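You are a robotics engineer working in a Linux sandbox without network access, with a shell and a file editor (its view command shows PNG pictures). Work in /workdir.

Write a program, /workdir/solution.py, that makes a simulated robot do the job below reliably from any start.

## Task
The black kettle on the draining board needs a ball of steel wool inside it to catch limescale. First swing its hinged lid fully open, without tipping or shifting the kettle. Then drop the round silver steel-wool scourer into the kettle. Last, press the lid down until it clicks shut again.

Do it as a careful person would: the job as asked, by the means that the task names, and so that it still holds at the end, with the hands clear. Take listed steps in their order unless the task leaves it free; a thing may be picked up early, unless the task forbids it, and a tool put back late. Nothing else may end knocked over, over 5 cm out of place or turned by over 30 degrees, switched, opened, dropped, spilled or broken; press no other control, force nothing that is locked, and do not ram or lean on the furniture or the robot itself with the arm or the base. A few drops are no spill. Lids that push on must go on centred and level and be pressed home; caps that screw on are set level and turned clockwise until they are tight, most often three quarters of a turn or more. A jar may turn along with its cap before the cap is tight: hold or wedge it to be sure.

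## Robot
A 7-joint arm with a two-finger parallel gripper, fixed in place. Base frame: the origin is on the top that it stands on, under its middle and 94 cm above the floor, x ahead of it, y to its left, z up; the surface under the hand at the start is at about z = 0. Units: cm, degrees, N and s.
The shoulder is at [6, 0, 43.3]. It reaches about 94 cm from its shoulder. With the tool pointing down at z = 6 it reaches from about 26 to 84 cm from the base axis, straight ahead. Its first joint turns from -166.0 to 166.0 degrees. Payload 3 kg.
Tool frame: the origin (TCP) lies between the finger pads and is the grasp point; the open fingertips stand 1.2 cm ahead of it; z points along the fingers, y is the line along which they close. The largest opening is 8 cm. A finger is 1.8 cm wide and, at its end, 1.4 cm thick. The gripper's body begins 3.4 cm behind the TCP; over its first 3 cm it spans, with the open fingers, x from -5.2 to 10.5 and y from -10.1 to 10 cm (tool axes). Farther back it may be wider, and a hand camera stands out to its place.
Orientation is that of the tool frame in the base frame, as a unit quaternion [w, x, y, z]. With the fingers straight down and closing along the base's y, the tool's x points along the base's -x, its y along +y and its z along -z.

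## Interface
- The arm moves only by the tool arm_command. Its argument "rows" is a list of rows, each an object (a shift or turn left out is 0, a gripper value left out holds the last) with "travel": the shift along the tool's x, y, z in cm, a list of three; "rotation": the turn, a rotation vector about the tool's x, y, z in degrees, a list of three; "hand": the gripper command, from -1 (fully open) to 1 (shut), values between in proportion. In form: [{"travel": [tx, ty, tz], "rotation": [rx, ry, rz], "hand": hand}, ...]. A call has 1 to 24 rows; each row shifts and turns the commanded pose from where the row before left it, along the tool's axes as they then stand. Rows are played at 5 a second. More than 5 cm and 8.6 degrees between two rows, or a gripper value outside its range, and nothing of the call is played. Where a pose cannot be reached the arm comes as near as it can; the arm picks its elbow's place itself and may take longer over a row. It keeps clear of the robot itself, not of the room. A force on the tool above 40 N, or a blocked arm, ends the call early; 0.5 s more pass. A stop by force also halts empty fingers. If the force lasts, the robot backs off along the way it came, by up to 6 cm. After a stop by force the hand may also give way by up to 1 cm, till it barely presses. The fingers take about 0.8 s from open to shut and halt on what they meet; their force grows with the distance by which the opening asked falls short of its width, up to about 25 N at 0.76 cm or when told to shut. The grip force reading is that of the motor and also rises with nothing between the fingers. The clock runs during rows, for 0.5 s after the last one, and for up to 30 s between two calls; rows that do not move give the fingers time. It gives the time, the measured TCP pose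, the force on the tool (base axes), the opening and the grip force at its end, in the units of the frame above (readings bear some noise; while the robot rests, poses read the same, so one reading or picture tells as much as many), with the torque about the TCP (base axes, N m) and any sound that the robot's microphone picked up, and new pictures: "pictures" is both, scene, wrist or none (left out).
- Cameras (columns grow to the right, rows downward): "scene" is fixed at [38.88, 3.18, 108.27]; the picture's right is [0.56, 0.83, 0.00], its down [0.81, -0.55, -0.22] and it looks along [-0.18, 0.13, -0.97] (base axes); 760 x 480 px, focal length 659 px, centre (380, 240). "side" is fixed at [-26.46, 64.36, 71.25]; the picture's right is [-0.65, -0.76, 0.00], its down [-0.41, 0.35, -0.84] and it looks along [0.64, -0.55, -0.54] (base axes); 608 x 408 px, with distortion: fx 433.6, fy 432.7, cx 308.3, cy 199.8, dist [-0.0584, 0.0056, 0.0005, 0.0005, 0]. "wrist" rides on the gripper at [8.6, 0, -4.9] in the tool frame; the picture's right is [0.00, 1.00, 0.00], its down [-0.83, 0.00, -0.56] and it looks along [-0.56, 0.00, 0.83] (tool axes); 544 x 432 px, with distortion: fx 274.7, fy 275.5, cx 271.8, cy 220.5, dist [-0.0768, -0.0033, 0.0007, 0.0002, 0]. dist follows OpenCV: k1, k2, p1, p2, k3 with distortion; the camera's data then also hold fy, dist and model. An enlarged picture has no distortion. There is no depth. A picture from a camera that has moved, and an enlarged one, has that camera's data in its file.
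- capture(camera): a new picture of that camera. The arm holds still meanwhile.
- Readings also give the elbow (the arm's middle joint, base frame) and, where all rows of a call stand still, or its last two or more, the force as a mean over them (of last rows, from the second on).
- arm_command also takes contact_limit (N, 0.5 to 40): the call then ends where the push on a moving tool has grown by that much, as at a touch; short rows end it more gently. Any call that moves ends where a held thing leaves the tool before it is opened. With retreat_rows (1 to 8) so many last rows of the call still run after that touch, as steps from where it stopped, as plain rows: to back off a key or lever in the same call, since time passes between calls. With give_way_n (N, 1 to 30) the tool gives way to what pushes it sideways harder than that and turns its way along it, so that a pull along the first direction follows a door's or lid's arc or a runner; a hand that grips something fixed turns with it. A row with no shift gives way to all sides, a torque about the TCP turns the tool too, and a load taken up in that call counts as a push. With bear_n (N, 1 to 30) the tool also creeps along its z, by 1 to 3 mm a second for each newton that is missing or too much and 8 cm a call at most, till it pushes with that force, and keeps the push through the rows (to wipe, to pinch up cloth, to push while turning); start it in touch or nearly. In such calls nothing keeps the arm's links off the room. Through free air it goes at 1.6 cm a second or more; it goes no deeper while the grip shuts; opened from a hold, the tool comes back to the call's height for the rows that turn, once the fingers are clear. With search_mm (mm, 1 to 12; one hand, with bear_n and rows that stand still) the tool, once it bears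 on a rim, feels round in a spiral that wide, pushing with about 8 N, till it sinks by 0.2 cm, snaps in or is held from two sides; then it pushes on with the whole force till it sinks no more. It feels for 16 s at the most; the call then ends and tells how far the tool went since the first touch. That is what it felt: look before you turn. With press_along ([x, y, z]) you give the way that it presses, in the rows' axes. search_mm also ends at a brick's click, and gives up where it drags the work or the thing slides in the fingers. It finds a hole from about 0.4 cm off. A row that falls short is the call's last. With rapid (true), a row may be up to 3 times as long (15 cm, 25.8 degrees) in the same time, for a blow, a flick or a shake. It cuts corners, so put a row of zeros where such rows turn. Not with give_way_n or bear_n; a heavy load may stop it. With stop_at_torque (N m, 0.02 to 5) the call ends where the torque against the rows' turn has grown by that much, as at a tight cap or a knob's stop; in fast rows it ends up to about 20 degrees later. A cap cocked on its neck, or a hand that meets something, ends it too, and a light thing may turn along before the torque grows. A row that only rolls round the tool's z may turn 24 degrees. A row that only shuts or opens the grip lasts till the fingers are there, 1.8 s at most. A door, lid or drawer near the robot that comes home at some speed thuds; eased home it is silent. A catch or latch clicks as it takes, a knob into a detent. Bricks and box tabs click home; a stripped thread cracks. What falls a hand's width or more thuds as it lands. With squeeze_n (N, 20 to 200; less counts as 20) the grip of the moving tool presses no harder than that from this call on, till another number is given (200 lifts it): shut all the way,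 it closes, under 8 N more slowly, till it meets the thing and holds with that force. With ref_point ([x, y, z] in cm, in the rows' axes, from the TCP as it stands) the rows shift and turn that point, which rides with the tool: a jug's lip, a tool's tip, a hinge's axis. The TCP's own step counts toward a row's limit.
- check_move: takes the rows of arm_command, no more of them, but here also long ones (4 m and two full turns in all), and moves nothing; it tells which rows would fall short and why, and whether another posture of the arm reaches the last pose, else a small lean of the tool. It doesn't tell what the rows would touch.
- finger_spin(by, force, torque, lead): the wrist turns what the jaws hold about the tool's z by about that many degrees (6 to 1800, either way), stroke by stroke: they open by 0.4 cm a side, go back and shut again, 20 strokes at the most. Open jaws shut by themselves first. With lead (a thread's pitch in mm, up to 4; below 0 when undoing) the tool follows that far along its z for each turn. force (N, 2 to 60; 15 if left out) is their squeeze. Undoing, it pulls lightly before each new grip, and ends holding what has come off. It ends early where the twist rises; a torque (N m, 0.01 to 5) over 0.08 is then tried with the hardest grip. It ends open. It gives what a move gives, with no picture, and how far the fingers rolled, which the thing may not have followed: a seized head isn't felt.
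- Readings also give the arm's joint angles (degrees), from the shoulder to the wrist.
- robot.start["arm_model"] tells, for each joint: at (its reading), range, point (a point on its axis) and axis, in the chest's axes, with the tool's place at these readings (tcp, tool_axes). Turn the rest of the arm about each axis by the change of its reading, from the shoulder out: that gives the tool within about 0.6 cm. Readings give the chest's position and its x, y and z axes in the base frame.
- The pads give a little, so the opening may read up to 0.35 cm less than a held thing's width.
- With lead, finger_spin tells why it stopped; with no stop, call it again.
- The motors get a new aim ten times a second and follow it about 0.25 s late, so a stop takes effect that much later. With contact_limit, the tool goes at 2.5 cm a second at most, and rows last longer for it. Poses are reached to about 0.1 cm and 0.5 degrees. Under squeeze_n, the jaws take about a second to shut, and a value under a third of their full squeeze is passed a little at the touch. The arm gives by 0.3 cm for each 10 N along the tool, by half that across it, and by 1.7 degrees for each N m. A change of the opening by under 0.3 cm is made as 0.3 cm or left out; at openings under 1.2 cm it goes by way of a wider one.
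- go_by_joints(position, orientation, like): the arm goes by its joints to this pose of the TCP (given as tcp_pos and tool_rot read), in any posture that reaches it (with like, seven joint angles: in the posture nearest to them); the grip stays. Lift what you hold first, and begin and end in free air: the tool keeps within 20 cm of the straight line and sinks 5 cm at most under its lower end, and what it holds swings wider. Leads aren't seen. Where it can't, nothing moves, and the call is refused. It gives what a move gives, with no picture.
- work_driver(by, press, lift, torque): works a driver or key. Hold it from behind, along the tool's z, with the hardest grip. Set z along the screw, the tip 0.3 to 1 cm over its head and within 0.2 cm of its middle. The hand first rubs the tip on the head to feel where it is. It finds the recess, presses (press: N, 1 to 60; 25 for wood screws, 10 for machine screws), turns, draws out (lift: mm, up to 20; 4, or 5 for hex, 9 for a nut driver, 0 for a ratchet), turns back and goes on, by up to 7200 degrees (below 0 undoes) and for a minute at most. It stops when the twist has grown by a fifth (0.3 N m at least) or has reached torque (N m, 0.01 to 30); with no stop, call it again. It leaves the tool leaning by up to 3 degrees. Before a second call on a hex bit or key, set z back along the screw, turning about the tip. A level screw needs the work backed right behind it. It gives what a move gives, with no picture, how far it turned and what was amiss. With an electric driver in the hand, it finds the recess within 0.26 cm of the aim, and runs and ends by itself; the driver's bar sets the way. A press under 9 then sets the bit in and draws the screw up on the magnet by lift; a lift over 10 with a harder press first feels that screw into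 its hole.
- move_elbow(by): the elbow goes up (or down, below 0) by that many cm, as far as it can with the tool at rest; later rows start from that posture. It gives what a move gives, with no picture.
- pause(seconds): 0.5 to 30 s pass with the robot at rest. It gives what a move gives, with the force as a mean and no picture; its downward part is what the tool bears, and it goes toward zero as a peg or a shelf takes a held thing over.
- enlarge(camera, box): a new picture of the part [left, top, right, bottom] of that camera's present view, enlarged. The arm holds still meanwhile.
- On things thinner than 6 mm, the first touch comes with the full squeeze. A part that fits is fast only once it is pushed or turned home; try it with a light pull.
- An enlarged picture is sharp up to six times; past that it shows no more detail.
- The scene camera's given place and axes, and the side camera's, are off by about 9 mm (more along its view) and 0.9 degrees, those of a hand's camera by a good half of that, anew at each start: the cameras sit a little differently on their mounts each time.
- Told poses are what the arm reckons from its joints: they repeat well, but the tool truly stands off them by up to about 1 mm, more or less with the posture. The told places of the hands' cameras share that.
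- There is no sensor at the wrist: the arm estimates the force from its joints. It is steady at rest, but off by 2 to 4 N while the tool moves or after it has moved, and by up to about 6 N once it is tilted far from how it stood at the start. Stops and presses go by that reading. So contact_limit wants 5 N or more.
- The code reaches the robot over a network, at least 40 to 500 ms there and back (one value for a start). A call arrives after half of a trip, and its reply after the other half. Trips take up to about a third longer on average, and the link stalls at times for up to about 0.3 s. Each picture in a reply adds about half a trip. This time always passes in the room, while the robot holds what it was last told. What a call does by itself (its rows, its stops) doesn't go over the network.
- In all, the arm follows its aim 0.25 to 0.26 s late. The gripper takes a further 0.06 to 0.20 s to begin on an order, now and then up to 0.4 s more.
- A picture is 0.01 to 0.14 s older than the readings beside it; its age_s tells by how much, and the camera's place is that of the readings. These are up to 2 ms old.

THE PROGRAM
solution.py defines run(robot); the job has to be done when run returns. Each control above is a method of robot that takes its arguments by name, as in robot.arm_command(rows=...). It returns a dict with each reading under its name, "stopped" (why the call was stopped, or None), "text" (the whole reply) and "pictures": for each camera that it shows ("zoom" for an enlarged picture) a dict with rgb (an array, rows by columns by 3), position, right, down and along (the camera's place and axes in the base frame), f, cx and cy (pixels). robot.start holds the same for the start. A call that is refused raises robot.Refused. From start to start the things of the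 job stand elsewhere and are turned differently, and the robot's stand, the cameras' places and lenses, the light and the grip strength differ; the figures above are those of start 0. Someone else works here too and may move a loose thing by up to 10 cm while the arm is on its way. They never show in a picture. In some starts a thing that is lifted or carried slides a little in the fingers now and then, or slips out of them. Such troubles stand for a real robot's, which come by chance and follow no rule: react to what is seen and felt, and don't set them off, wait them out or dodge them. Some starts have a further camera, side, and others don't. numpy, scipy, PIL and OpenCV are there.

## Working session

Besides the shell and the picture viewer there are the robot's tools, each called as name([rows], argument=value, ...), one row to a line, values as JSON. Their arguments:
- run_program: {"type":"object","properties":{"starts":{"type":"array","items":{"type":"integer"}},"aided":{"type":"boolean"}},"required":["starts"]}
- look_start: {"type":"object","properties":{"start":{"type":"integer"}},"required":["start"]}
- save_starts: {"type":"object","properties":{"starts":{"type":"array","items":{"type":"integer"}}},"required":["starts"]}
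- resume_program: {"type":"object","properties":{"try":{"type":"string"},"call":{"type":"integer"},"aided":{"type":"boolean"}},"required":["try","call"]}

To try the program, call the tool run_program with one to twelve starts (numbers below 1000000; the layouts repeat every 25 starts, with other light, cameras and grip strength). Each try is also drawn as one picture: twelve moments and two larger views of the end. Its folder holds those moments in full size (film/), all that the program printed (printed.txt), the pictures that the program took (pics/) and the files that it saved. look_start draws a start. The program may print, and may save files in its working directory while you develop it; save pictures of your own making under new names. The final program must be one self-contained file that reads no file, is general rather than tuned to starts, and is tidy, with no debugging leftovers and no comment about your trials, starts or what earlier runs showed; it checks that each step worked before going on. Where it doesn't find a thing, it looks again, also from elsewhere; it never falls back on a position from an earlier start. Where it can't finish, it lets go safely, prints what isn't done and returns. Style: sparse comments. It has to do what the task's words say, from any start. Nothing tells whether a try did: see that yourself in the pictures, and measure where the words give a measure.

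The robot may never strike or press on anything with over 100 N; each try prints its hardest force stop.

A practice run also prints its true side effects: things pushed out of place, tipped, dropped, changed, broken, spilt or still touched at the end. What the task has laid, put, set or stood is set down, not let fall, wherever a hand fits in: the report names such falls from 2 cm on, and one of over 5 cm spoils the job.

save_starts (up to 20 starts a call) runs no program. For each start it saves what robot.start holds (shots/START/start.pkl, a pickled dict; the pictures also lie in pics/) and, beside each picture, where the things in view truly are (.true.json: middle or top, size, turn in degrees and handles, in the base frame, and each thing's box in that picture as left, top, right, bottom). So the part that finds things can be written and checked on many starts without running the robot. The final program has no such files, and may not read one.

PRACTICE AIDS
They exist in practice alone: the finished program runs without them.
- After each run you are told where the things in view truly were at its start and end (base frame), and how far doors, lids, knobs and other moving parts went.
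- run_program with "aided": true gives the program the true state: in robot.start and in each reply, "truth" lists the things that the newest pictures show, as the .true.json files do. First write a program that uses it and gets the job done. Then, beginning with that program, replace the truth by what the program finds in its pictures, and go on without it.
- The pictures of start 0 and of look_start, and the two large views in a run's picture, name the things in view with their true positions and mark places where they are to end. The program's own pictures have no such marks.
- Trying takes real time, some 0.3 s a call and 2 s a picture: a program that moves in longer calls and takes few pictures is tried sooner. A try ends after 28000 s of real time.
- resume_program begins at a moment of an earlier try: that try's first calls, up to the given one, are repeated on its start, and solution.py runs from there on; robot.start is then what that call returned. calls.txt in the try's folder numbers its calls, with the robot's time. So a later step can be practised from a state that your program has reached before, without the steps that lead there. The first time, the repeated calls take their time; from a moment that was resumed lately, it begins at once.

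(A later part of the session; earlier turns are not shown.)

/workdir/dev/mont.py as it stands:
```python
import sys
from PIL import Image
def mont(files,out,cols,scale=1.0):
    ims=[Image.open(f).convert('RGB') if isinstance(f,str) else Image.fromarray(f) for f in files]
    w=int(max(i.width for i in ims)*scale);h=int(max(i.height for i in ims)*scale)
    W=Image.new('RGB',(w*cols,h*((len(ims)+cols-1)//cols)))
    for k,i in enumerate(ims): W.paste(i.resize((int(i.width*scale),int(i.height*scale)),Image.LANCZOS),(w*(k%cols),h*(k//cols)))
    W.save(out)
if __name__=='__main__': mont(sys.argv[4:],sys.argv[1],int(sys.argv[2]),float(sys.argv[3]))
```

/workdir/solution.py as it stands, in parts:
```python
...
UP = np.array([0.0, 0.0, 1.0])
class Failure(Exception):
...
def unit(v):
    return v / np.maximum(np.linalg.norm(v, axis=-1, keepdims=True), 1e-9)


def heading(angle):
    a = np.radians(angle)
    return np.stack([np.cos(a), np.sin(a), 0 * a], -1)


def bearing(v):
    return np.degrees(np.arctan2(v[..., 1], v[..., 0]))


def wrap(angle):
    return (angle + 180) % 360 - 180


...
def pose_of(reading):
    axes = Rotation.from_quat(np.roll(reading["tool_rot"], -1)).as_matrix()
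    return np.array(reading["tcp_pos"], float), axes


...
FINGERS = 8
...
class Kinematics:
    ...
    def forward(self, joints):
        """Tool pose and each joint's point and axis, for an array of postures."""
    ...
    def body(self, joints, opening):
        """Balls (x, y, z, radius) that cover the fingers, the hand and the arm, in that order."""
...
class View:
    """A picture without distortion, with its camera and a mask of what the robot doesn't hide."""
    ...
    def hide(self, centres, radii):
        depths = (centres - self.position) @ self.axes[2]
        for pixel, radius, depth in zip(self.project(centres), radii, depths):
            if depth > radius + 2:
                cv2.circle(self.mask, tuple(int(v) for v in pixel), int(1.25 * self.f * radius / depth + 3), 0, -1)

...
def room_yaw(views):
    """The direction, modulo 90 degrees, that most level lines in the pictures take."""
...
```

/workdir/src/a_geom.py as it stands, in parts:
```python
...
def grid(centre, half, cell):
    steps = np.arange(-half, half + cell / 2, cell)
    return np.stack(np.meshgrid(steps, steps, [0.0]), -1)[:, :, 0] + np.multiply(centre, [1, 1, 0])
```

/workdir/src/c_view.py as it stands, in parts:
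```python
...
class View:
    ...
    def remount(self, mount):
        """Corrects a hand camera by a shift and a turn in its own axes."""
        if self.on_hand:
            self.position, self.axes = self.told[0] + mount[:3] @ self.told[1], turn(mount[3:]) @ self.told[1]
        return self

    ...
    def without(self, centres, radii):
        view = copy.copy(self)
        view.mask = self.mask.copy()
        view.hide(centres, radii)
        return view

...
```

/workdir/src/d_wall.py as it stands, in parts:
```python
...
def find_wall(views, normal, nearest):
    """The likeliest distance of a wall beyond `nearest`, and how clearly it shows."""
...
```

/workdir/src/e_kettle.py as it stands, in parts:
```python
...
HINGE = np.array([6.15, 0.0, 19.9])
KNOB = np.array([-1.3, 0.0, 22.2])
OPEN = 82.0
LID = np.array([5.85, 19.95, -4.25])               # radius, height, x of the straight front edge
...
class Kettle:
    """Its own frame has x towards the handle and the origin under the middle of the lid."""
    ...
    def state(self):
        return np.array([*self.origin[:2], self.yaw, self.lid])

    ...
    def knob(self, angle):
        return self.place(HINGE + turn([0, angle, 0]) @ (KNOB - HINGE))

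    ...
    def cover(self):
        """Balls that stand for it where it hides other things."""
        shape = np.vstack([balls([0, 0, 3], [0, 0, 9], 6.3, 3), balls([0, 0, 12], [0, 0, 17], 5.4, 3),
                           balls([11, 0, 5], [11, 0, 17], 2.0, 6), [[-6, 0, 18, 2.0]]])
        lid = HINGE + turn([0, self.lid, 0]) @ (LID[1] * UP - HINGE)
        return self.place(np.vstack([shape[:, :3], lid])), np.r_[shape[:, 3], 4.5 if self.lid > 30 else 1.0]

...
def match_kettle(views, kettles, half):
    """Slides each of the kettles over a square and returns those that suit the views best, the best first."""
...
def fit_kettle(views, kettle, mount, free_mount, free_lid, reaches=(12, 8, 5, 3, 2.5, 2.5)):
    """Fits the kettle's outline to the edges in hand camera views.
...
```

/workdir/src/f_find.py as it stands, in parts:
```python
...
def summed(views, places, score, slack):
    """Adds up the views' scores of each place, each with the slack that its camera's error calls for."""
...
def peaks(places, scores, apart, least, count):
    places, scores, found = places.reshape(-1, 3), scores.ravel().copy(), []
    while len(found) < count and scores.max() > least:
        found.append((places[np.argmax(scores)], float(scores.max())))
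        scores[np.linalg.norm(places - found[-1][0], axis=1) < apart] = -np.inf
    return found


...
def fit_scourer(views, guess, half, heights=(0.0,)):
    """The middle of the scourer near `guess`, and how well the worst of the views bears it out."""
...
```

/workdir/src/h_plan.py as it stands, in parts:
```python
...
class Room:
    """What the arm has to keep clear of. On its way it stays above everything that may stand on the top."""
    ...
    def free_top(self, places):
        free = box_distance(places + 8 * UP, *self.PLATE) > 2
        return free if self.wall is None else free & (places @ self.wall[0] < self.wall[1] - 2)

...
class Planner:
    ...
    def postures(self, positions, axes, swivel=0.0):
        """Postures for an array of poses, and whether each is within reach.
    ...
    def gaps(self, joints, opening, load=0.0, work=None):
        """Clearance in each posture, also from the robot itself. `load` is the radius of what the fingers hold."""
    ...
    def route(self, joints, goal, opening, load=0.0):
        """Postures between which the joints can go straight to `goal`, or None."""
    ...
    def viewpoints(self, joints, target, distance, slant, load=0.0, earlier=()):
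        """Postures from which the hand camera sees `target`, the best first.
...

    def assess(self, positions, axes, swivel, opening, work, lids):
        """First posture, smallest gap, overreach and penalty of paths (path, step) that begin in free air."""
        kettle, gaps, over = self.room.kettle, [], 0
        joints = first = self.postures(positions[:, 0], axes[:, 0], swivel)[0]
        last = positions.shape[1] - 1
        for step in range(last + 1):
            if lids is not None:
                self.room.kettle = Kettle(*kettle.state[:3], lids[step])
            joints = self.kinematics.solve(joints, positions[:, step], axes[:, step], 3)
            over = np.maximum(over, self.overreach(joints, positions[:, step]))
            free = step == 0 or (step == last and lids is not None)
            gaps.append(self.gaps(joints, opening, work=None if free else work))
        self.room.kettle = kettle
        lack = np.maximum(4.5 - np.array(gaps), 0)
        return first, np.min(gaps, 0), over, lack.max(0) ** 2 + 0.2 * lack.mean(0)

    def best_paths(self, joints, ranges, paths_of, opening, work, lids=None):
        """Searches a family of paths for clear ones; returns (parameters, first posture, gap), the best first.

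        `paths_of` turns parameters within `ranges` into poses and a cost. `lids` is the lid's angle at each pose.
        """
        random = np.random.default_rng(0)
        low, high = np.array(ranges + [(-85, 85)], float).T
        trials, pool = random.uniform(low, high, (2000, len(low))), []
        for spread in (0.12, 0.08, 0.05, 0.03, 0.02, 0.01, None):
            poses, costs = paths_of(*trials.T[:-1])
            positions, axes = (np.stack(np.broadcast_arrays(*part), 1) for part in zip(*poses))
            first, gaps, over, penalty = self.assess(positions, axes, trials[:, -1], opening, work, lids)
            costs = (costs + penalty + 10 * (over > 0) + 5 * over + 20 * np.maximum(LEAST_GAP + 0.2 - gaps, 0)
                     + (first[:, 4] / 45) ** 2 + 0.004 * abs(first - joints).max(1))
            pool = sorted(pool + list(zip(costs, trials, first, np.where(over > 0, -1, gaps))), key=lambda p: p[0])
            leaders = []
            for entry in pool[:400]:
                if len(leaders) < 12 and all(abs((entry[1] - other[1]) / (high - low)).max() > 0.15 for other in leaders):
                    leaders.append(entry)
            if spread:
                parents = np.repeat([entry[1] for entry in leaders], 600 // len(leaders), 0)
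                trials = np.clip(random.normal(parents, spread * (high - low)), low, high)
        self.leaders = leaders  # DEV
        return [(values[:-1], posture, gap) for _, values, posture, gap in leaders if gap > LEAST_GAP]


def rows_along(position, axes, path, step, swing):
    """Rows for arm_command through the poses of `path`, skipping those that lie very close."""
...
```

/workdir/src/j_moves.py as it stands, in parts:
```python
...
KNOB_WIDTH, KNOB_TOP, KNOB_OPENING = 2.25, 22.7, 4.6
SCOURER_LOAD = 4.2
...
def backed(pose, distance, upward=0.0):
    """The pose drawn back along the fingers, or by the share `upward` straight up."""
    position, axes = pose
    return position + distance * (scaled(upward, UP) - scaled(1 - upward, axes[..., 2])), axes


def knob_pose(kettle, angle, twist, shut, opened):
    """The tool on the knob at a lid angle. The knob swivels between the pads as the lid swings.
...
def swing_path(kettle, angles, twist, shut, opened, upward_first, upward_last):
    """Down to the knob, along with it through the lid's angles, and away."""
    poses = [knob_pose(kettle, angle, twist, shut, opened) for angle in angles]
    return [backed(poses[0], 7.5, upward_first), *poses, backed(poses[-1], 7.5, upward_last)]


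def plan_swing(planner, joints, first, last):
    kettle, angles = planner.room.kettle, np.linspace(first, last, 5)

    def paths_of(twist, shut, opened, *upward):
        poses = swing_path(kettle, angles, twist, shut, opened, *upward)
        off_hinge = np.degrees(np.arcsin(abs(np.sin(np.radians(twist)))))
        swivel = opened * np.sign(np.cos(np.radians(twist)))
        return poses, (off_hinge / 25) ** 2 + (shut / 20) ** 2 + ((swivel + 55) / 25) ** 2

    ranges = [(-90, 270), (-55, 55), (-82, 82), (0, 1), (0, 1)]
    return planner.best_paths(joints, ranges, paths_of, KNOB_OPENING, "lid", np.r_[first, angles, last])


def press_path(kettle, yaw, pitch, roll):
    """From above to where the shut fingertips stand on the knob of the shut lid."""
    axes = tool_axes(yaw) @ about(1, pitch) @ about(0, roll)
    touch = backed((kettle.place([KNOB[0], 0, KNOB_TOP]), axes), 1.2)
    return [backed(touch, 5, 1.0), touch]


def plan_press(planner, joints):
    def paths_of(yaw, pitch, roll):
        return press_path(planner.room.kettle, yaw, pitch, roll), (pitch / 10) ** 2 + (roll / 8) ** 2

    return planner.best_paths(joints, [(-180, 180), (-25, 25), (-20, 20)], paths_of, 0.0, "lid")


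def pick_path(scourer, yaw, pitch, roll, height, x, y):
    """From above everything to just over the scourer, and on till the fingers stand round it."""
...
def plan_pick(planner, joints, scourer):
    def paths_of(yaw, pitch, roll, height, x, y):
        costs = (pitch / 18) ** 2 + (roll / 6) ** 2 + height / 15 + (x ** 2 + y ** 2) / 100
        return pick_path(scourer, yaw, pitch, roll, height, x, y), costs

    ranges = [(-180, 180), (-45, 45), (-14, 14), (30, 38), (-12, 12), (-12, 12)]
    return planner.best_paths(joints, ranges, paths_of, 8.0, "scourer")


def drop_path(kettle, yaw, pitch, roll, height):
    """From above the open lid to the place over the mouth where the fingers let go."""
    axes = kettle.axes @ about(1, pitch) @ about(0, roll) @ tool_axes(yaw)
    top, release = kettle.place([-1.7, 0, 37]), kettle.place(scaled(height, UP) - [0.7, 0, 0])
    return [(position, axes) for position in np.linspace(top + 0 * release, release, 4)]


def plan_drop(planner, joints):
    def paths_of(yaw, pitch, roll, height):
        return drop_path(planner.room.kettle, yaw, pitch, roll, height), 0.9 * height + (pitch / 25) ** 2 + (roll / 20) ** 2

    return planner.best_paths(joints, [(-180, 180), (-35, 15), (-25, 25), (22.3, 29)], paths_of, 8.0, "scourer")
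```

```bash
cd /workdir
python3 - <<'E'
p='src/h_plan.py'; s=open(p).read()
s=s.replace("def assess(self, positions, axes, swivel, opening, work, lids):","def assess(self, positions, axes, swivel, opening, work, load, lids):")
s=s.replace("gaps.append(self.gaps(joints, opening, work=None if free else work))","gaps.append(self.gaps(joints, opening, load) if free else self.gaps(joints, opening, work=work))")
s=s.replace("opening, work, lids=None):","opening, work, load=0.0, lids=None):").replace("opening, work, lids)","opening, work, load, lids)")
open(p,'w').write(s)
p='src/j_moves.py'; s=open(p).read()
s=s.replace('"lid", np.r_[first','"lid", lids=np.r_[first').replace('8.0, "scourer")','8.0, "scourer", SCOURER_LOAD)')
open(p,'w').write(s)
E
cat > src/i_robot.py <<'E'

# ---------------------------------------------------------------- moving and looking

class Arm:
    def __init__(self, robot, room):
        self.robot, self.reading = robot, robot.start
        self.sounds = ""
        self.load = 0.0
        self.mount = np.zeros(6)
        self.kinematics = Kinematics(robot.start)
        self.planner = Planner(self.kinematics, room)

    @property
    def pose(self):
        return pose_of(self.reading)

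    @property
    def joints(self):
        return np.array(self.reading["joint angles"], float)

    @property
    def opening(self):
        return self.reading["gripper_width"]

    @property
    def force(self):
        return np.array(self.reading["contact_force"], float)

    def note(self, reply):
        self.reading = reply
        self.sounds += str(reply.get("heard") or "")
        if reply["stopped"] or reply.get("heard"): print("  STOP/HEARD", reply["stopped"], reply.get("heard"), reply["tcp_pos"], reply["contact_force"], reply["gripper_width"])  # DEV
        return not reply["stopped"]

    def slide(self, path, step=2.0, swing=6.0, **options):
        """Takes the tool through the poses in straight lines. False if something stopped it."""
        rows = rows_along(*self.pose, path, step, swing)
        return all(self.note(self.robot.arm_command(rows=rows[k:k + 24], **options)) for k in range(0, len(rows), 24))

    def set_fingers(self, opening):
        self.note(self.robot.arm_command(rows=[{"hand": float(1 - opening / 4)}]))
        return self.opening

    def travel(self, goal):
        """Goes round the obstacles to a posture. False if there is no way or the arm was stopped."""
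        stops = self.planner.route(self.joints, goal, self.opening, self.load)
        if stops is None:
            print("  NO ROUTE", self.joints.round(), goal.round())  # DEV
            return False
        for stop in stops:
            hops = int(np.ceil(max(abs(stop - self.joints)[:6].max() / 60, 1)))
            for posture in np.linspace(self.joints, stop, hops + 1)[1:]:
                position, axes = (v[0] for v in self.kinematics.forward(posture[None])[:2])
                try:
                    done = self.note(self.robot.go_by_joints(
                        position=position.tolist(), like=posture.tolist(),
                        orientation=np.roll(Rotation.from_matrix(axes).as_quat(), 1).tolist()))
                except self.robot.Refused as refusal:
                    print("  REFUSED", posture.round(), refusal)  # DEV
                    return False
                if not done or abs(self.joints - posture).max() > 6:
                    print("  TRAVEL FAILED", self.reading["text"], position, posture.round())  # DEV
                    return False
        return True

    def view_of(self, camera, picture):
        centres, radii = self.kinematics.body(self.joints[None], self.opening)
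        count = FINGERS if camera == "wrist" else len(radii)
        view = View(picture, (centres[0, :count], radii[:count]), on_hand=camera == "wrist").remount(self.mount)
        if self.load:
            position, axes = self.pose
            view.hide(position + np.outer([-2, 0, 2], axes[:, 0]), np.full(3, 2.0))
        return view

    def look(self, camera="wrist"):
        reply = self.robot.capture(camera=camera)
        DEV.shot(self, camera, reply)  # DEV
        return self.view_of(camera, reply["pictures"][camera])

    def look_at(self, target, distance, slant, earlier=()):
        for posture in self.planner.viewpoints(self.joints, target, distance, slant, self.load, earlier):
            if self.travel(posture):
                return self.look()
        return None

E
cat > src/k_sight.py <<'E'

# ---------------------------------------------------------------- keeping track of the scene

class Sight:
    """Finds the wall, the kettle and the scourer, and keeps the room's model up to date."""
    GOOD_FIT = 0.6

    def __init__(self, arm, room):
        self.arm, self.room = arm, room
        pictures = arm.robot.start["pictures"]
        self.fixed_cameras = [camera for camera in pictures if camera != "wrist"]
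        self.views = [arm.view_of(camera, picture) for camera, picture in pictures.items()]
        self.start_body = arm.kinematics.body(arm.joints[None], arm.opening)
        self.things, self.wall_signs = [], []
        self.calibrated, self.sweeps = False, 0

    def look(self, camera="wrist"):
        self.views.append(self.arm.look(camera))
        return self.views[-1]

    def look_at(self, target, distance, slant, earlier=()):
        view = self.arm.look_at(target, distance, slant, earlier)
        if view is not None:
            self.views.append(view)
        return view

    def look_afresh(self):
        self.views = []
        for camera in self.fixed_cameras + ["wrist"]:
            self.look(camera)

    def look_elsewhere(self):
        self.sweeps += 1
        base = self.arm.kinematics.shoulder * [1, 1, 0]
        middle = np.mean(self.things + [self.start_body[0][0, 0]], 0)
        direction = bearing(middle - base) + (0, 35, -35, 70, -70, 105, -105)[self.sweeps % 7]
        self.look_at(base + 42 * heading(direction), 45, 25)
        self.look(self.fixed_cameras[0])

    def first_look(self):
        """Draws the hand in and up, which is safe before anything is known, for views that show the wall's depth."""
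        position, axes = self.arm.pose
        out = (position - self.arm.kinematics.shoulder) * [1, 1, 0]
        inward = -unit(out) * np.clip(np.linalg.norm(out) - 30, 0, 8)
        for rise in (4, 10):
            self.arm.slide([(position + inward + rise * UP, axes)], step=3)
            self.look()
        self.look(self.fixed_cameras[0])
        self.things = [place for place, _ in self.candidates(kettle_score, 1.25, 0.6)[:1]]
        self.read_walls()

    def extent(self, normal, room_for_things):
        centres, radii = self.start_body
        return max([(centres[0] @ normal + radii).max(), 21.0] + [thing @ normal + room_for_things for thing in self.things])

    def read_walls(self):
        views = [view for view in self.views if view.on_hand][-10:]
        normals = heading(room_yaw(views) + np.arange(0, 360, 90))
        self.wall_signs = [(normal, *find_wall(views, normal, self.extent(normal, 8))) for normal in normals]
        print("walls", [(round(float(bearing(n)), 1), round(d, 1), round(r)) for n, d, r in self.wall_signs])  # DEV
        normal, distance, relief = max(self.wall_signs, key=lambda sign: sign[2])
        if self.calibrated and relief > 100:
            self.room.wall = normal, distance
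        self.set_limits()

    def set_limits(self):
        """Where no wall is seen, the arm stays within the span of the things and of its own first posture."""
        clearest = max(relief for _, _, relief in self.wall_signs)
        self.room.walls = []
        for normal, distance, relief in self.wall_signs:
            if self.room.wall is None:
                seen = relief > max(15, 0.6 * clearest)
                self.room.walls.append((normal, distance if seen else self.extent(normal, 8) + 4))
            elif relief == clearest:
                self.room.walls.append((normal, distance))
            elif normal @ self.room.wall[0] > -0.5:
                self.room.walls.append((normal, self.extent(normal, 20) + 3))
        print("limits", [(round(float(bearing(n))), round(float(d), 1)) for n, d in self.room.walls])  # DEV

    def candidates(self, score, cell, least, centre=None, half=84, clear_of_kettle=False):
        places = grid(self.arm.kinematics.shoulder if centre is None else centre, half, cell)
        views, allowed = self.views[-12:], self.room.free_top(places)
        if clear_of_kettle:
            views = [view.without(*self.room.kettle.cover()) for view in views]
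            allowed &= self.room.kettle.distance(places + 2 * UP) > 1.5
        return peaks(places, np.where(allowed, summed(views, places, score, 0.7), -np.inf), 7, least, 8)

    def search(self, name, candidates, examine):
        """Examines the likeliest places, and looks round when none is left."""
        dismissed = []
        for attempt in range(10):
            places = [place for place, _ in candidates()
                      if sum(np.linalg.norm(place - other) < 5 for other in dismissed) <= attempt // 6]
            print("search", name, [p.round(1) for p in places[:3]])  # DEV
            if places:
                found = examine(places[0])
                if found is not None:
                    return found
                dismissed.append(places[0])
            if not places or attempt % 2:
                self.look_elsewhere()
        raise Failure(f"the {name} was not found")

    def find_kettle(self):
        kettle = self.search("kettle", lambda: self.candidates(kettle_score, 1.25, 0.15), self.examine_kettle)
        if self.room.wall is None:
            self.read_walls()
        for _ in range(2):
            if self.room.wall is None:
                normal = max(self.wall_signs, key=lambda sign: sign[2])[0]
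                self.look_at(kettle.origin + 12 * normal + 8 * UP, 35, 45, self.views[-3:])
                self.read_walls()
        return kettle

    def examine_kettle(self, place):
        """Fits the kettle in several close views; the first such fit also calibrates the hand camera."""
        known, views = self.room.kettle, []
        wanted = 2 if self.calibrated else 4
        self.things = [place] + self.things[1:]
        self.set_limits()
        for _ in range(wanted + 3):
            view = self.look_at(place + 17 * UP, 24, 20, views[-3:])
            if view is None:
                return None
            places = grid(place, 13, 1.0)
            near = peaks(places, summed([view], places, kettle_score, 0.0), 7, 0.0, 1)
            if not near:
                continue
            views = (views if np.linalg.norm(near[0][0] - place) < 3.5 else []) + [view]
            place = near[0][0]
            if len(views) < wanted:
                continue
            lids = (0.0,) if known is None else sorted({0.0, known.lid, OPEN})
            trials = [Kettle(*place[:2], yaw, lid) for yaw in range(0, 360, 8) for lid in lids]
            for trial in match_kettle(views[-wanted:], trials, 2.1)[:3]:
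                kettle, mount, shares = fit_kettle(views[-wanted:], trial, self.arm.mount, not self.calibrated, trial.lid > 0)
                print("kettle fit", kettle.state.round(2), mount.round(2), shares.round(2), DEV.kettle_error(kettle))  # DEV
                if shares.mean() > self.GOOD_FIT and shares.min() > 0.8 * self.GOOD_FIT:
                    self.arm.mount, self.calibrated = mount, True
                    for view in self.views:
                        view.remount(mount)
                    self.room.kettle, self.things[0] = kettle, kettle.origin
                    self.set_limits()
                    return kettle
        return None

    def kettle_in_place(self, view=None):
        """Whether the hand camera shows the kettle and its lid as they are believed to be."""
        known = self.room.kettle
        kettle, _, shares = fit_kettle([view or self.look()], known, self.arm.mount, False, known.lid > 10, (5, 3, 2.5))
        change = abs(kettle.state - known.state)
        print("in place", (kettle.state - known.state).round(2), shares.round(2), DEV.kettle_error(kettle))  # DEV
        return shares[0] > 0.45 and (change < [0.5, 0.5, 4, 4]).all()

    def find_scourer(self):
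        scourer = self.search("scourer", lambda: self.candidates(scourer_score, 0.75, 0.2, clear_of_kettle=True),
                              self.examine_scourer)
        bottles = [found for found in self.candidates(bottle_score, 1.0, 0.25, scourer, 30, clear_of_kettle=True)
                   if np.linalg.norm((found[0] - scourer)[:2]) > 6]
        print("bottles", [(p.round(1), round(s, 2)) for p, s in bottles], DEV.truth("washing-up liquid bottle"))  # DEV
        self.room.bottles = [place for place, score in bottles[:2] if score > 0.6 * bottles[0][1]]
        return scourer

    def spot_scourer(self, views, guess, half, heights=(0.0,)):
        views = [view.without(*self.room.kettle.cover()) for view in views]
        centre, match, texture = fit_scourer(views, guess, half, heights)
        print("scourer", centre.round(2), round(match, 2), round(texture, 3), DEV.truth("steel scourer"))  # DEV
        return centre if match > 0.25 and texture > 0.05 else None

    def examine_scourer(self, place):
        """Confirms the scourer from two sides, which also tells that it lies on the top and not in the sink."""
        centre, views = place + SCOURER_HEIGHT * UP, []
        for _ in range(3):
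            view = self.look_at(centre, 30, 18, views)
            spot = None if view is None else self.spot_scourer([view], centre, 12)
            if spot is None:
                return None
            views = (views if np.linalg.norm(spot - centre) < 1.5 else []) + [view]
            centre = spot
            if len(views) == 2:
                self.things = self.things[:1] + [centre]
                self.set_limits()
                return self.spot_scourer(views, centre, 1.5)
        return None

    def look_inside(self):
        """Looks down through the mouth. Returns whether the kettle stands open, and whether the scourer is in it."""
        kettle = self.room.kettle
        view = self.look_at(kettle.place([-1, 0, 10]), 32, 0)
        if view is None or not self.kettle_in_place(view):
            return False, False
        centre, match, texture = fit_scourer([view], kettle.place([0, 0, 6.5]), 2.5)
        print("inside", ((centre - kettle.origin) @ kettle.axes).round(1), round(match, 2), round(texture, 3), DEV.truth("steel scourer"))  # DEV
        return True, match > 0.1 and texture > 0.035

E
cat > src/l_job.py <<'E'

# ---------------------------------------------------------------- the job

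class Job:
    TRIES = 4

    def __init__(self, robot):
        self.room = Room()
        self.arm = Arm(robot, self.room)
        self.planner = self.arm.planner
        self.sight = Sight(self.arm, self.room)

    def go_to_first(self, plans):
        """Travels to where the first plan that can be reached begins, and returns its parameters."""
        held = self.arm.load
        for values, posture, gap in plans:
            print("plan", values.round(1), posture.round(), round(gap, 1))  # DEV
            if self.arm.travel(posture):
                return values
            if held and not self.holds_scourer():
                break
        return None

    def holds_knob(self):
        return abs(self.arm.opening - KNOB_WIDTH) < 0.5

    def holds_scourer(self):
        return 2.0 < self.arm.opening < 7.0

    def find_kettle_again(self):
        self.sight.look_afresh()
        return self.sight.find_kettle()

    def swing_lid(self, goal):
        """Carries the lid by its knob to an angle and lets go. False if that didn't work out."""
        arm, kettle = self.arm, self.room.kettle
        arm.set_fingers(KNOB_OPENING)
        grip = self.go_to_first(plan_swing(self.planner, arm.joints, kettle.lid, goal))
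        if grip is None:
            raise Failure("the hand has no room to swing the lid")
        above, on_knob, *arc, away = swing_path(kettle, np.linspace(kettle.lid, goal, 21), *grip)
        arm.slide([((above[0] + on_knob[0]) / 2, above[1])], step=1.0, contact_limit=10)
        if not (self.sight.kettle_in_place() and arm.slide([on_knob], step=0.5, contact_limit=8)):
            arm.slide([above], step=1.0)
            return False
        arm.set_fingers(0)
        print("knob", arm.opening, arm.force, arm.joints.round())  # DEV
        carried = self.holds_knob()
        for k in range(0, len(arc), 5):
            carried = carried and arm.slide(arc[k:k + 5], step=0.6, swing=3) and self.holds_knob()
            print("  arc", arm.opening, arm.force, (arm.pose[0] - arc[k + 4][0]).round(2), arm.joints.round())  # DEV
        arm.set_fingers(KNOB_OPENING)
        if carried:
            self.room.kettle = Kettle(*kettle.state[:3], goal)
            arm.slide([away], step=1.0)
        else:
            self.rise()
        return carried

    def rise(self):
        """Draws the hand back and up from whatever it was at."""
        position, axes = backed(self.arm.pose, 3)
        self.arm.slide([(position, axes), (position + max(36 - position[2], 0) * UP, axes)], step=1.0)

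    def open_lid(self):
        for _ in range(self.TRIES):
            if self.swing_lid(OPEN) and self.sight.look_inside()[0]:
                return
            if self.find_kettle_again().lid > OPEN - 3:
                return
        raise Failure("the lid did not stay fully open")

    def pick_scourer(self):
        """Finds the scourer and lifts it. False if it wasn't where it had been seen or didn't come along."""
        arm = self.arm
        arm.set_fingers(8)
        scourer = self.sight.find_scourer()
        way = self.go_to_first(plan_pick(self.planner, arm.joints, scourer))
        if way is None:
            raise Failure("the hand has no room to reach the scourer")
        for stage in (1, 3, 4):
            path = pick_path(scourer, *way)
            reached = arm.slide([path[stage]], step=1.0, contact_limit=10)
            seen = self.sight.spot_scourer([self.sight.look()], scourer, 2.5) if reached else None
            if seen is None or np.linalg.norm(seen - scourer) > 1.2:
                arm.slide([path[0]])
                return False
            scourer = seen
        top, *_, near, grasp = pick_path(scourer, *way)
        arm.slide([near], step=0.5)
        arm.slide([grasp], step=0.5, contact_limit=8)
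        if np.linalg.norm(arm.pose[0] - grasp[0]) < 1.2:
            arm.set_fingers(0)
            print("grasp", arm.opening, arm.pose[0], arm.joints.round())  # DEV
        if self.holds_scourer():
            arm.slide([near, top], step=1.5)
        if not self.holds_scourer():
            arm.set_fingers(8)
            arm.slide([near, top] if arm.pose[0][2] < near[0][2] else [top])
            return False
        arm.load = SCOURER_LOAD
        return True

    def release_over_mouth(self):
        """Carries the scourer to the open kettle and lets go. False if it was lost on the way."""
        arm = self.arm
        for _ in range(self.TRIES):
            way = self.go_to_first(plan_drop(self.planner, arm.joints))
            if not self.holds_scourer():
                return False
            if way is None:
                continue
            top, *_, release = drop_path(self.room.kettle, *way)
            if self.sight.kettle_in_place():
                if arm.slide([release], step=0.6, contact_limit=8) and self.holds_scourer():
                    arm.set_fingers(8)
                    arm.slide([top], step=1.5)
                    return True
                arm.slide([top], step=1.5)
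            if not self.holds_scourer():
                return False
            if self.find_kettle_again().lid < OPEN - 10:
                raise Failure("the lid has fallen shut")
        raise Failure("the scourer could not be brought over the mouth")

    def scourer_inside(self):
        for _ in range(2):
            stands_open, inside = self.sight.look_inside()
            if stands_open:
                return inside
            if self.find_kettle_again().lid < OPEN - 10:
                self.open_lid()
        return False

    def drop_scourer(self):
        for _ in range(self.TRIES + 2):
            if self.pick_scourer():
                self.release_over_mouth()
                self.arm.load = 0.0
                self.arm.set_fingers(8)
                if self.scourer_inside():
                    return
            self.sight.look_afresh()
        raise Failure("the scourer did not get into the kettle")

    def press_lid(self):
        """Presses on the knob, a little harder at each step, until the catch clicks."""
        arm = self.arm
        arm.set_fingers(0)
        way = self.go_to_first(plan_press(self.planner, arm.joints))
        if way is None:
            raise Failure("the hand has no room to press the lid")
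        above, (touch, axes) = press_path(self.room.kettle, *way)
        if not self.sight.kettle_in_place():
            return False
        arm.slide([(touch + 0.9 * UP, axes)], step=0.5, contact_limit=8)
        at_rest = arm.force[2]
        for _ in range(12):
            if "click" in arm.sounds or arm.force[2] - at_rest > 30 or arm.pose[0][2] < touch[2] - 0.6:
                break
            arm.note(arm.robot.arm_command(rows=[{"travel": (-0.3 * axes[2]).tolist()}]))
            print("  press", arm.pose[0] - touch, arm.force)  # DEV
        arm.slide([above], step=0.6)
        return "click" in arm.sounds

    def close_lid(self):
        for _ in range(self.TRIES):
            self.arm.sounds = ""
            if self.room.kettle.lid < 10 or self.swing_lid(RESTING):
                if self.press_lid():
                    return
            self.find_kettle_again()
        raise Failure("the lid did not click shut")

    def withdraw(self):
        self.rise()


def run(robot):
    job = Job(robot)
    DEV.begin(robot)  # DEV
    steps = {"opening the lid": job.open_lid, "dropping the scourer in": job.drop_scourer,
             "pressing the lid shut": job.close_lid}
    try:
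        job.sight.first_look()
        job.sight.find_kettle()
        for name in list(steps):
            print("==", name, job.arm.reading["clock"])  # DEV
            steps[name]()
            del steps[name]
    except (Failure, robot.Refused) as trouble:
        print(f"Not done: {', '.join(steps)} ({trouble}).")
    finally:  # DEV
        DEV.end(job)  # DEV
    job.withdraw()
E
sed -i 's/^OPEN = 82.0/OPEN, RESTING = 82.0, 4.0                         # the lid against its stop, and just above its catch/' src/e_kettle.py
cat > dev/devkit.py <<'E'

import pickle, time
class Dev:
    T={}; shots=[]
    def things(s,r):
        t=r.get('truth') or []
        if isinstance(t,dict): t=t.get('things',t)
        s.T.update({x['name']:x for x in t})
    def begin(s,robot): s.things(robot.start); s.robot=robot
    def shot(s,arm,cam,r):
        s.things(r); k=arm.planner.room.kettle
        s.shots.append(dict(tag='',cam=cam,pic=r['pictures'][cam],reading={k:v for k,v in arm.reading.items() if k not in('pictures','truth')},truth=dict(s.T),mount=arm.mount,load=arm.load,kettle=None if k is None else k.state))
    def truth(s,n): return s.T.get(n,{}).get('centre')
    def kettle_error(s,k):
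        if 'kettle lid' not in s.T or 'kettle' not in s.T: return ''
        h=heading(float(s.T['kettle']['yaw'])); return f"err {((k.place(HINGE)-s.T['kettle lid']['pivot'])@k.axes)[:2].round(2)} {wrap(k.yaw-s.T['kettle']['yaw']):.1f} lid {s.T['kettle lid']['now']}"
    def end(s,job):
        print('cpu',round(time.process_time()),'clock',job.arm.reading['clock'],'pictures',len(s.shots))
        pickle.dump(dict(start=dict(s.robot.start),shots=s.shots),open('shots.pkl','wb'))
DEV=Dev()
E
cat > dev/mk.py <<'E'
import sys,glob,re
src=''.join(open(f).read().rstrip('\n')+'\n\n' for f in sorted(glob.glob('/workdir/src/[a-x]_*.py'))).rstrip()+'\n'
if sys.argv[1:]==['final']:
    src=''.join(l for l in src.splitlines(True) if '# DEV' not in l)
else:
    src+=open('/workdir/dev/devkit.py').read()+''.join(open(f).read() for f in sys.argv[1:])
open('/workdir/solution.py','w').write(src)
E
cat > dev/e5.py <<'E'
def run(robot):
    job=Job(robot); DEV.begin(robot); arm=job.arm
    job.sight.first_look(); job.sight.find_kettle(); job.open_lid()
    k=job.room.kettle; arm.set_fingers(KNOB_OPENING)
    ps=robot.start['pictures'].get('side')
    for back in (0.3,0.6):
        P=lambda rho:backed(knob_pose(k,OPEN,0.,0.,-rho),back-0.3)
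        p,R=backed(P(60),7.5); q,_=job.planner.postures(p[None],R[None]); arm.travel(q[0]); arm.slide([P(60)],step=.5,contact_limit=8); arm.set_fingers(0); f0=None
        for rho in (60,70,78,82,86,90,93,96,99,102,105):
            arm.slide([P(rho)],swing=2); arm.note(robot.pause(seconds=.5))
            if ps:
                d=k.knob(OPEN)-ps['position']; u=ps['cx']+ps['f']*d@ps['right']/(d@ps['along']); v=ps['cy']+ps['f']*d@ps['down']/(d@ps['along'])
                DEV.things(robot.enlarge(camera='side',box=[int(u-50),int(v-36),int(u+50),int(v+36)]))
            print(back,rho,arm.opening,(arm.force@k.axes).round(1),arm.reading['wrist_torque'],DEV.T['kettle lid']['now'],DEV.T['kettle']['tilt'],DEV.T['kettle']['centre'])
            if f0 is None: f0=arm.force
            if np.linalg.norm(arm.force-f0)>14: break
        arm.slide([P(60)],swing=2); arm.set_fingers(KNOB_OPENING); arm.slide([(p,R)])
    DEV.end(job)
E
cd dev; python3 mk.py e5.py; python3 -c "
import sys; sys.path.insert(0,'/workdir'); import solution"; ls ../shots/11/pics ../shots/0/pics
```

```text
../shots/0/pics:
000_scene.json
000_scene.png
000_scene.true.json
000_side.json
000_side.png
000_side.true.json
000_wrist.json
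000_wrist.png
000_wrist.true.json

../shots/11/pics:
000_scene.json
000_scene.png
000_scene.true.json
000_side.json
000_side.png
000_side.true.json
000_wrist.json
000_wrist.png
000_wrist.true.json
```

run_program(starts=[11], aided=true)

```text
start 11: the program ran to its end; ended at 158 s after 107 calls; force stops 0; side effects: none; picture: runs/010_start11/film.png
truly, at the start (base frame, cm): kettle lid middle [40.1, 8.0, 19.9], turned to -0.0 degrees (shut 0.0, open 82.0); steel scourer middle [31.7, 41.7, 1.8], turned 37.0 degrees; kettle middle [41.4, 10.5, 9.8], turned 64.0 degrees; kitchen light switch middle [58.4, -3.1, 34.1], turned to 5.0 degrees (shut -5.0, open 5.0)
truly, at the end (base frame, cm): kettle lid middle [40.8, 9.2, 20.2], turned to 2.8 degrees (shut 0.0, open 82.0); steel scourer middle [31.7, 41.7, 1.8], turned 37.0 degrees; kettle middle [42.1, 11.7, 9.8], turned 63.0 degrees; kitchen light switch middle [58.4, -3.1, 34.1], turned to 5.0 degrees (shut -5.0, open 5.0); washing-up liquid bottle flip lid middle [60.6, 37.2, 20.6], turned to 176.0 degrees (shut 0.0, open 185.0); washing-up liquid bottle cap middle [62.4, 39.4, 20.3], turned -39.0 degrees; kettle switch middle [51.8, 9.5, 2.2], turned to 0.0 degrees (shut 0.0, open 14.0); washing-up liquid bottle middle [62.4, 39.4, 10.2], turned -39.0 degrees; tap lever middle [82.2, 39.9, 31.0], turned to -0.0 degrees (shut 0.0, open 26.0)
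truly, parts that move: kettle lid turns from 0 (shut) to 82 (open) degrees: -0 at the start, -0 to 82 on the way, 2.8 at the end; kitchen light switch turns from -5 (shut) to 5 (open) degrees: 5 at the start, 5 to 5 on the way, 5 at the end; kettle switch turns from 0 (shut) to 14 (open) degrees: -0 at the start, -0 to -0 on the way, 0 at the end; washing-up liquid bottle flip lid turns from 0 (shut) to 185 (open) degrees: 176 at the start, 176 to 176 on the way, 176 at the end; tap lever turns from 0 (shut) to 26 (open) degrees: -0 at the start, -0 to -0 on the way, -0 at the end
-45, 43.9)]
walls [(44.8, np.float64(43.9), 26), (134.8, np.float64(36.1), 2), (-135.2, np.float64(20.0), 0), (-45.2, np.float64(44.7), 212)]
limits [(45, 56.8), (-135, 24.0), (-45, 44.7)]
plan [  0.2  -2.9 -65.6   0.2   0.8] [ 26. -26. -19. 166. -10.  37. -47.] 2.8
in place [-0.04 -0.06  0.12  0.  ] [0.64] err [-0.09 -0.09] -0.4 lid -0.0
knob 2.28 [-2.9 -0.7  0.3] [ 31.  -9. -23. 168.  -4.  20. -51.]
  arc 2.28 [ 1.1 -1.7  0.6] [-0.01  0.   -0.01] [ 28. -13. -17. 165. -11.  29. -42.]
  arc 2.28 [-0.4  0.   0.4] [-0.01  0.03  0.02] [ 29. -12. -14. 159. -13.  38. -37.]
  arc 2.28 [-2.   0.8  1.6] [-0.02  0.07  0.01] [ 31.  -9. -10. 153. -13.  46. -33.]
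  arc 2.28 [-0.5 -2.   0.9] [ 0.02 -0.08  0.03] [ 32.  -4.  -8. 146. -14.  51. -30.]
in place [0.09 0.03 0.19 0.71] [0.56] err [-0.05  0.03] 0.6 lid 82.0
inside [1.  0.7 6.5] -0.41 0.013 [31.7, 41.7, 1.8]
0.3 60 2.28 [0.7 1.8 3.6] [-0.2, -0.06, 0.02] 81.9 0 [41.5, 10.5, 9.8]
0.3 70 2.28 [0.4 4.7 5. ] [-0.12, 0.0, 0.16] 81.3 0 [41.5, 10.6, 9.8]
0.3 78 2.28 [1.4 0.3 3.6] [-0.1, 0.04, 0.13] 81.4 0 [41.6, 10.6, 9.8]
0.3 82 2.28 [1.7 0.8 4.8] [-0.32, 0.1, 0.09] 81.7 0 [41.6, 10.6, 9.8]
0.3 86 2.28 [1.2 2.5 5.6] [-0.25, 0.07, 0.24] 81.5 0 [41.6, 10.6, 9.8]
0.3 90 2.28 [-0.8  2.6  4.7] [-0.05, 0.25, 0.22] 82.0 0 [41.6, 10.6, 9.8]
0.3 93 2.28 [0.3 1.7 0.8] [0.07, 0.38, 0.16] 81.7 0 [41.6, 10.6, 9.8]
0.3 96 2.28 [-0.3 -1.   1. ] [-0.12, 0.08, 0.22] 81.8 0 [41.6, 10.6, 9.8]
0.3 99 2.28 [-1.1 -0.7  2. ] [-0.09, 0.31, 0.16] 81.3 0 [41.6, 10.6, 9.8]
0.3 102 2.28 [-1.1 -0.3  0.4] [-0.05, 0.22, 0.08] 81.5 0 [41.6, 10.6, 9.8]
0.3 105 2.28 [-1.3  0.3  0.1] [-0.13, 0.02, 0.13] 81.5 0 [41.6, 10.6, 9.8]
0.6 60 2.32 [-0.4 -2.5  1.4] [0.03, 0.09, 0.31] 81.7 0 [41.6, 10.7, 9.8]
0.6 70 2.32 [-0.2  0.2 -2.8] [0.08, 0.05, 0.18] 80.0 0 [41.6, 10.8, 9.8]
0.6 78 2.32 [-0.7  1.3 -3.4] [-0.11, -0.08, 0.08] 80.4 0 [41.7, 10.9, 9.8]
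0.6 82 2.32 [-0.3  1.7 -6.2] [-0.07, 0.07, 0.19] 79.2 0 [41.7, 11.0, 9.8]
0.6 86 2.32 [ 0.5 -0.2 -5.3] [-0.01, 0.29, 0.0] 78.1 0 [41.9, 11.2, 9.8]
0.6 90 2.32 [ 0.  -0.5 -6.7] [-0.14, 0.07, 0.15] 76.5 0 [41.9, 11.3, 9.8]
0.6 93 2.32 [ 0.4 -0.2 -6.5] [-0.14, 0.17, 0.23] 75.6 0 [42.0, 11.4, 9.8]
0.6 96 2.32 [ 0.6  0.6 -5.5] [-0.29, 0.3, 0.15] 75.2 0 [42.0, 11.5, 9.8]
0.6 99 2.32 [-0.2 -0.8 -5. ] [-0.26, 0.22, 0.17] 75.2 0 [42.0, 11.5, 9.8]
0.6 102 2.32 [-0.1 -0.2 -5.8] [-0.19, 0.12, 0.21] 75.4 0 [42.0, 11.5, 9.8]
0.6 105 2.32 [-0.7 -1.3 -2.4] [-0.1, 0.26, 0.12] 74.3 0 [42.1, 11.6, 9.8]
cpu 8 clock 157.7 pictures 9
```

```bash
cd /workdir; head -12 runs/010_start11/printed.txt; ls runs/010_start11/pics/*zoom*.png | wc -l; python3 dev/mont.py pics/a.png 4 0.65 $(ls runs/010_start11/pics/*zoom*.png | sed -n '1p;4p;6p;8p;11p;12p;15p;22p')
```

```text
walls [(44.5, np.float64(86.1), 1), (134.5, np.float64(20.0), 0), (-135.5, np.float64(20.0), 0), (-45.5, np.float64(43.9), 54)]
limits [(44, 47.0), (134, 25.0), (-136, 25.0), (-45, 43.9)]
search kettle [array([40.8,  8.5,  0. ]), array([74.5, 39.8,  0. ])]
limits [(44, 47.0), (134, 25.0), (-136, 25.0), (-45, 43.9)]
kettle fit [40.04  7.63 63.45  0.  ] [ 0.25  0.19  0.81  0.2  -0.01  0.21] [0.88 0.78 0.87 0.76] err [-0.02 -0.11] -0.6 lid -0.0
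limits [(44, 45.9), (134, 25.0), (-136, 25.0), (-45, 43.9)]
walls [(44.8, np.float64(43.9), 26), (134.8, np.float64(36.1), 2), (-135.2, np.float64(20.0), 0), (-45.2, np.float64(44.7), 212)]
limits [(45, 56.8), (-135, 24.0), (-45, 44.7)]
plan [  0.2  -2.9 -65.6   0.2   0.8] [ 26. -26. -19. 166. -10.  37. -47.] 2.8
in place [-0.04 -0.06  0.12  0.  ] [0.64] err [-0.09 -0.09] -0.4 lid -0.0
knob 2.28 [-2.9 -0.7  0.3] [ 31.  -9. -23. 168.  -4.  20. -51.]
  arc 2.28 [ 1.1 -1.7  0.6] [-0.01  0.   -0.01] [ 28. -13. -17. 165. -11.  29. -42.]
22
```

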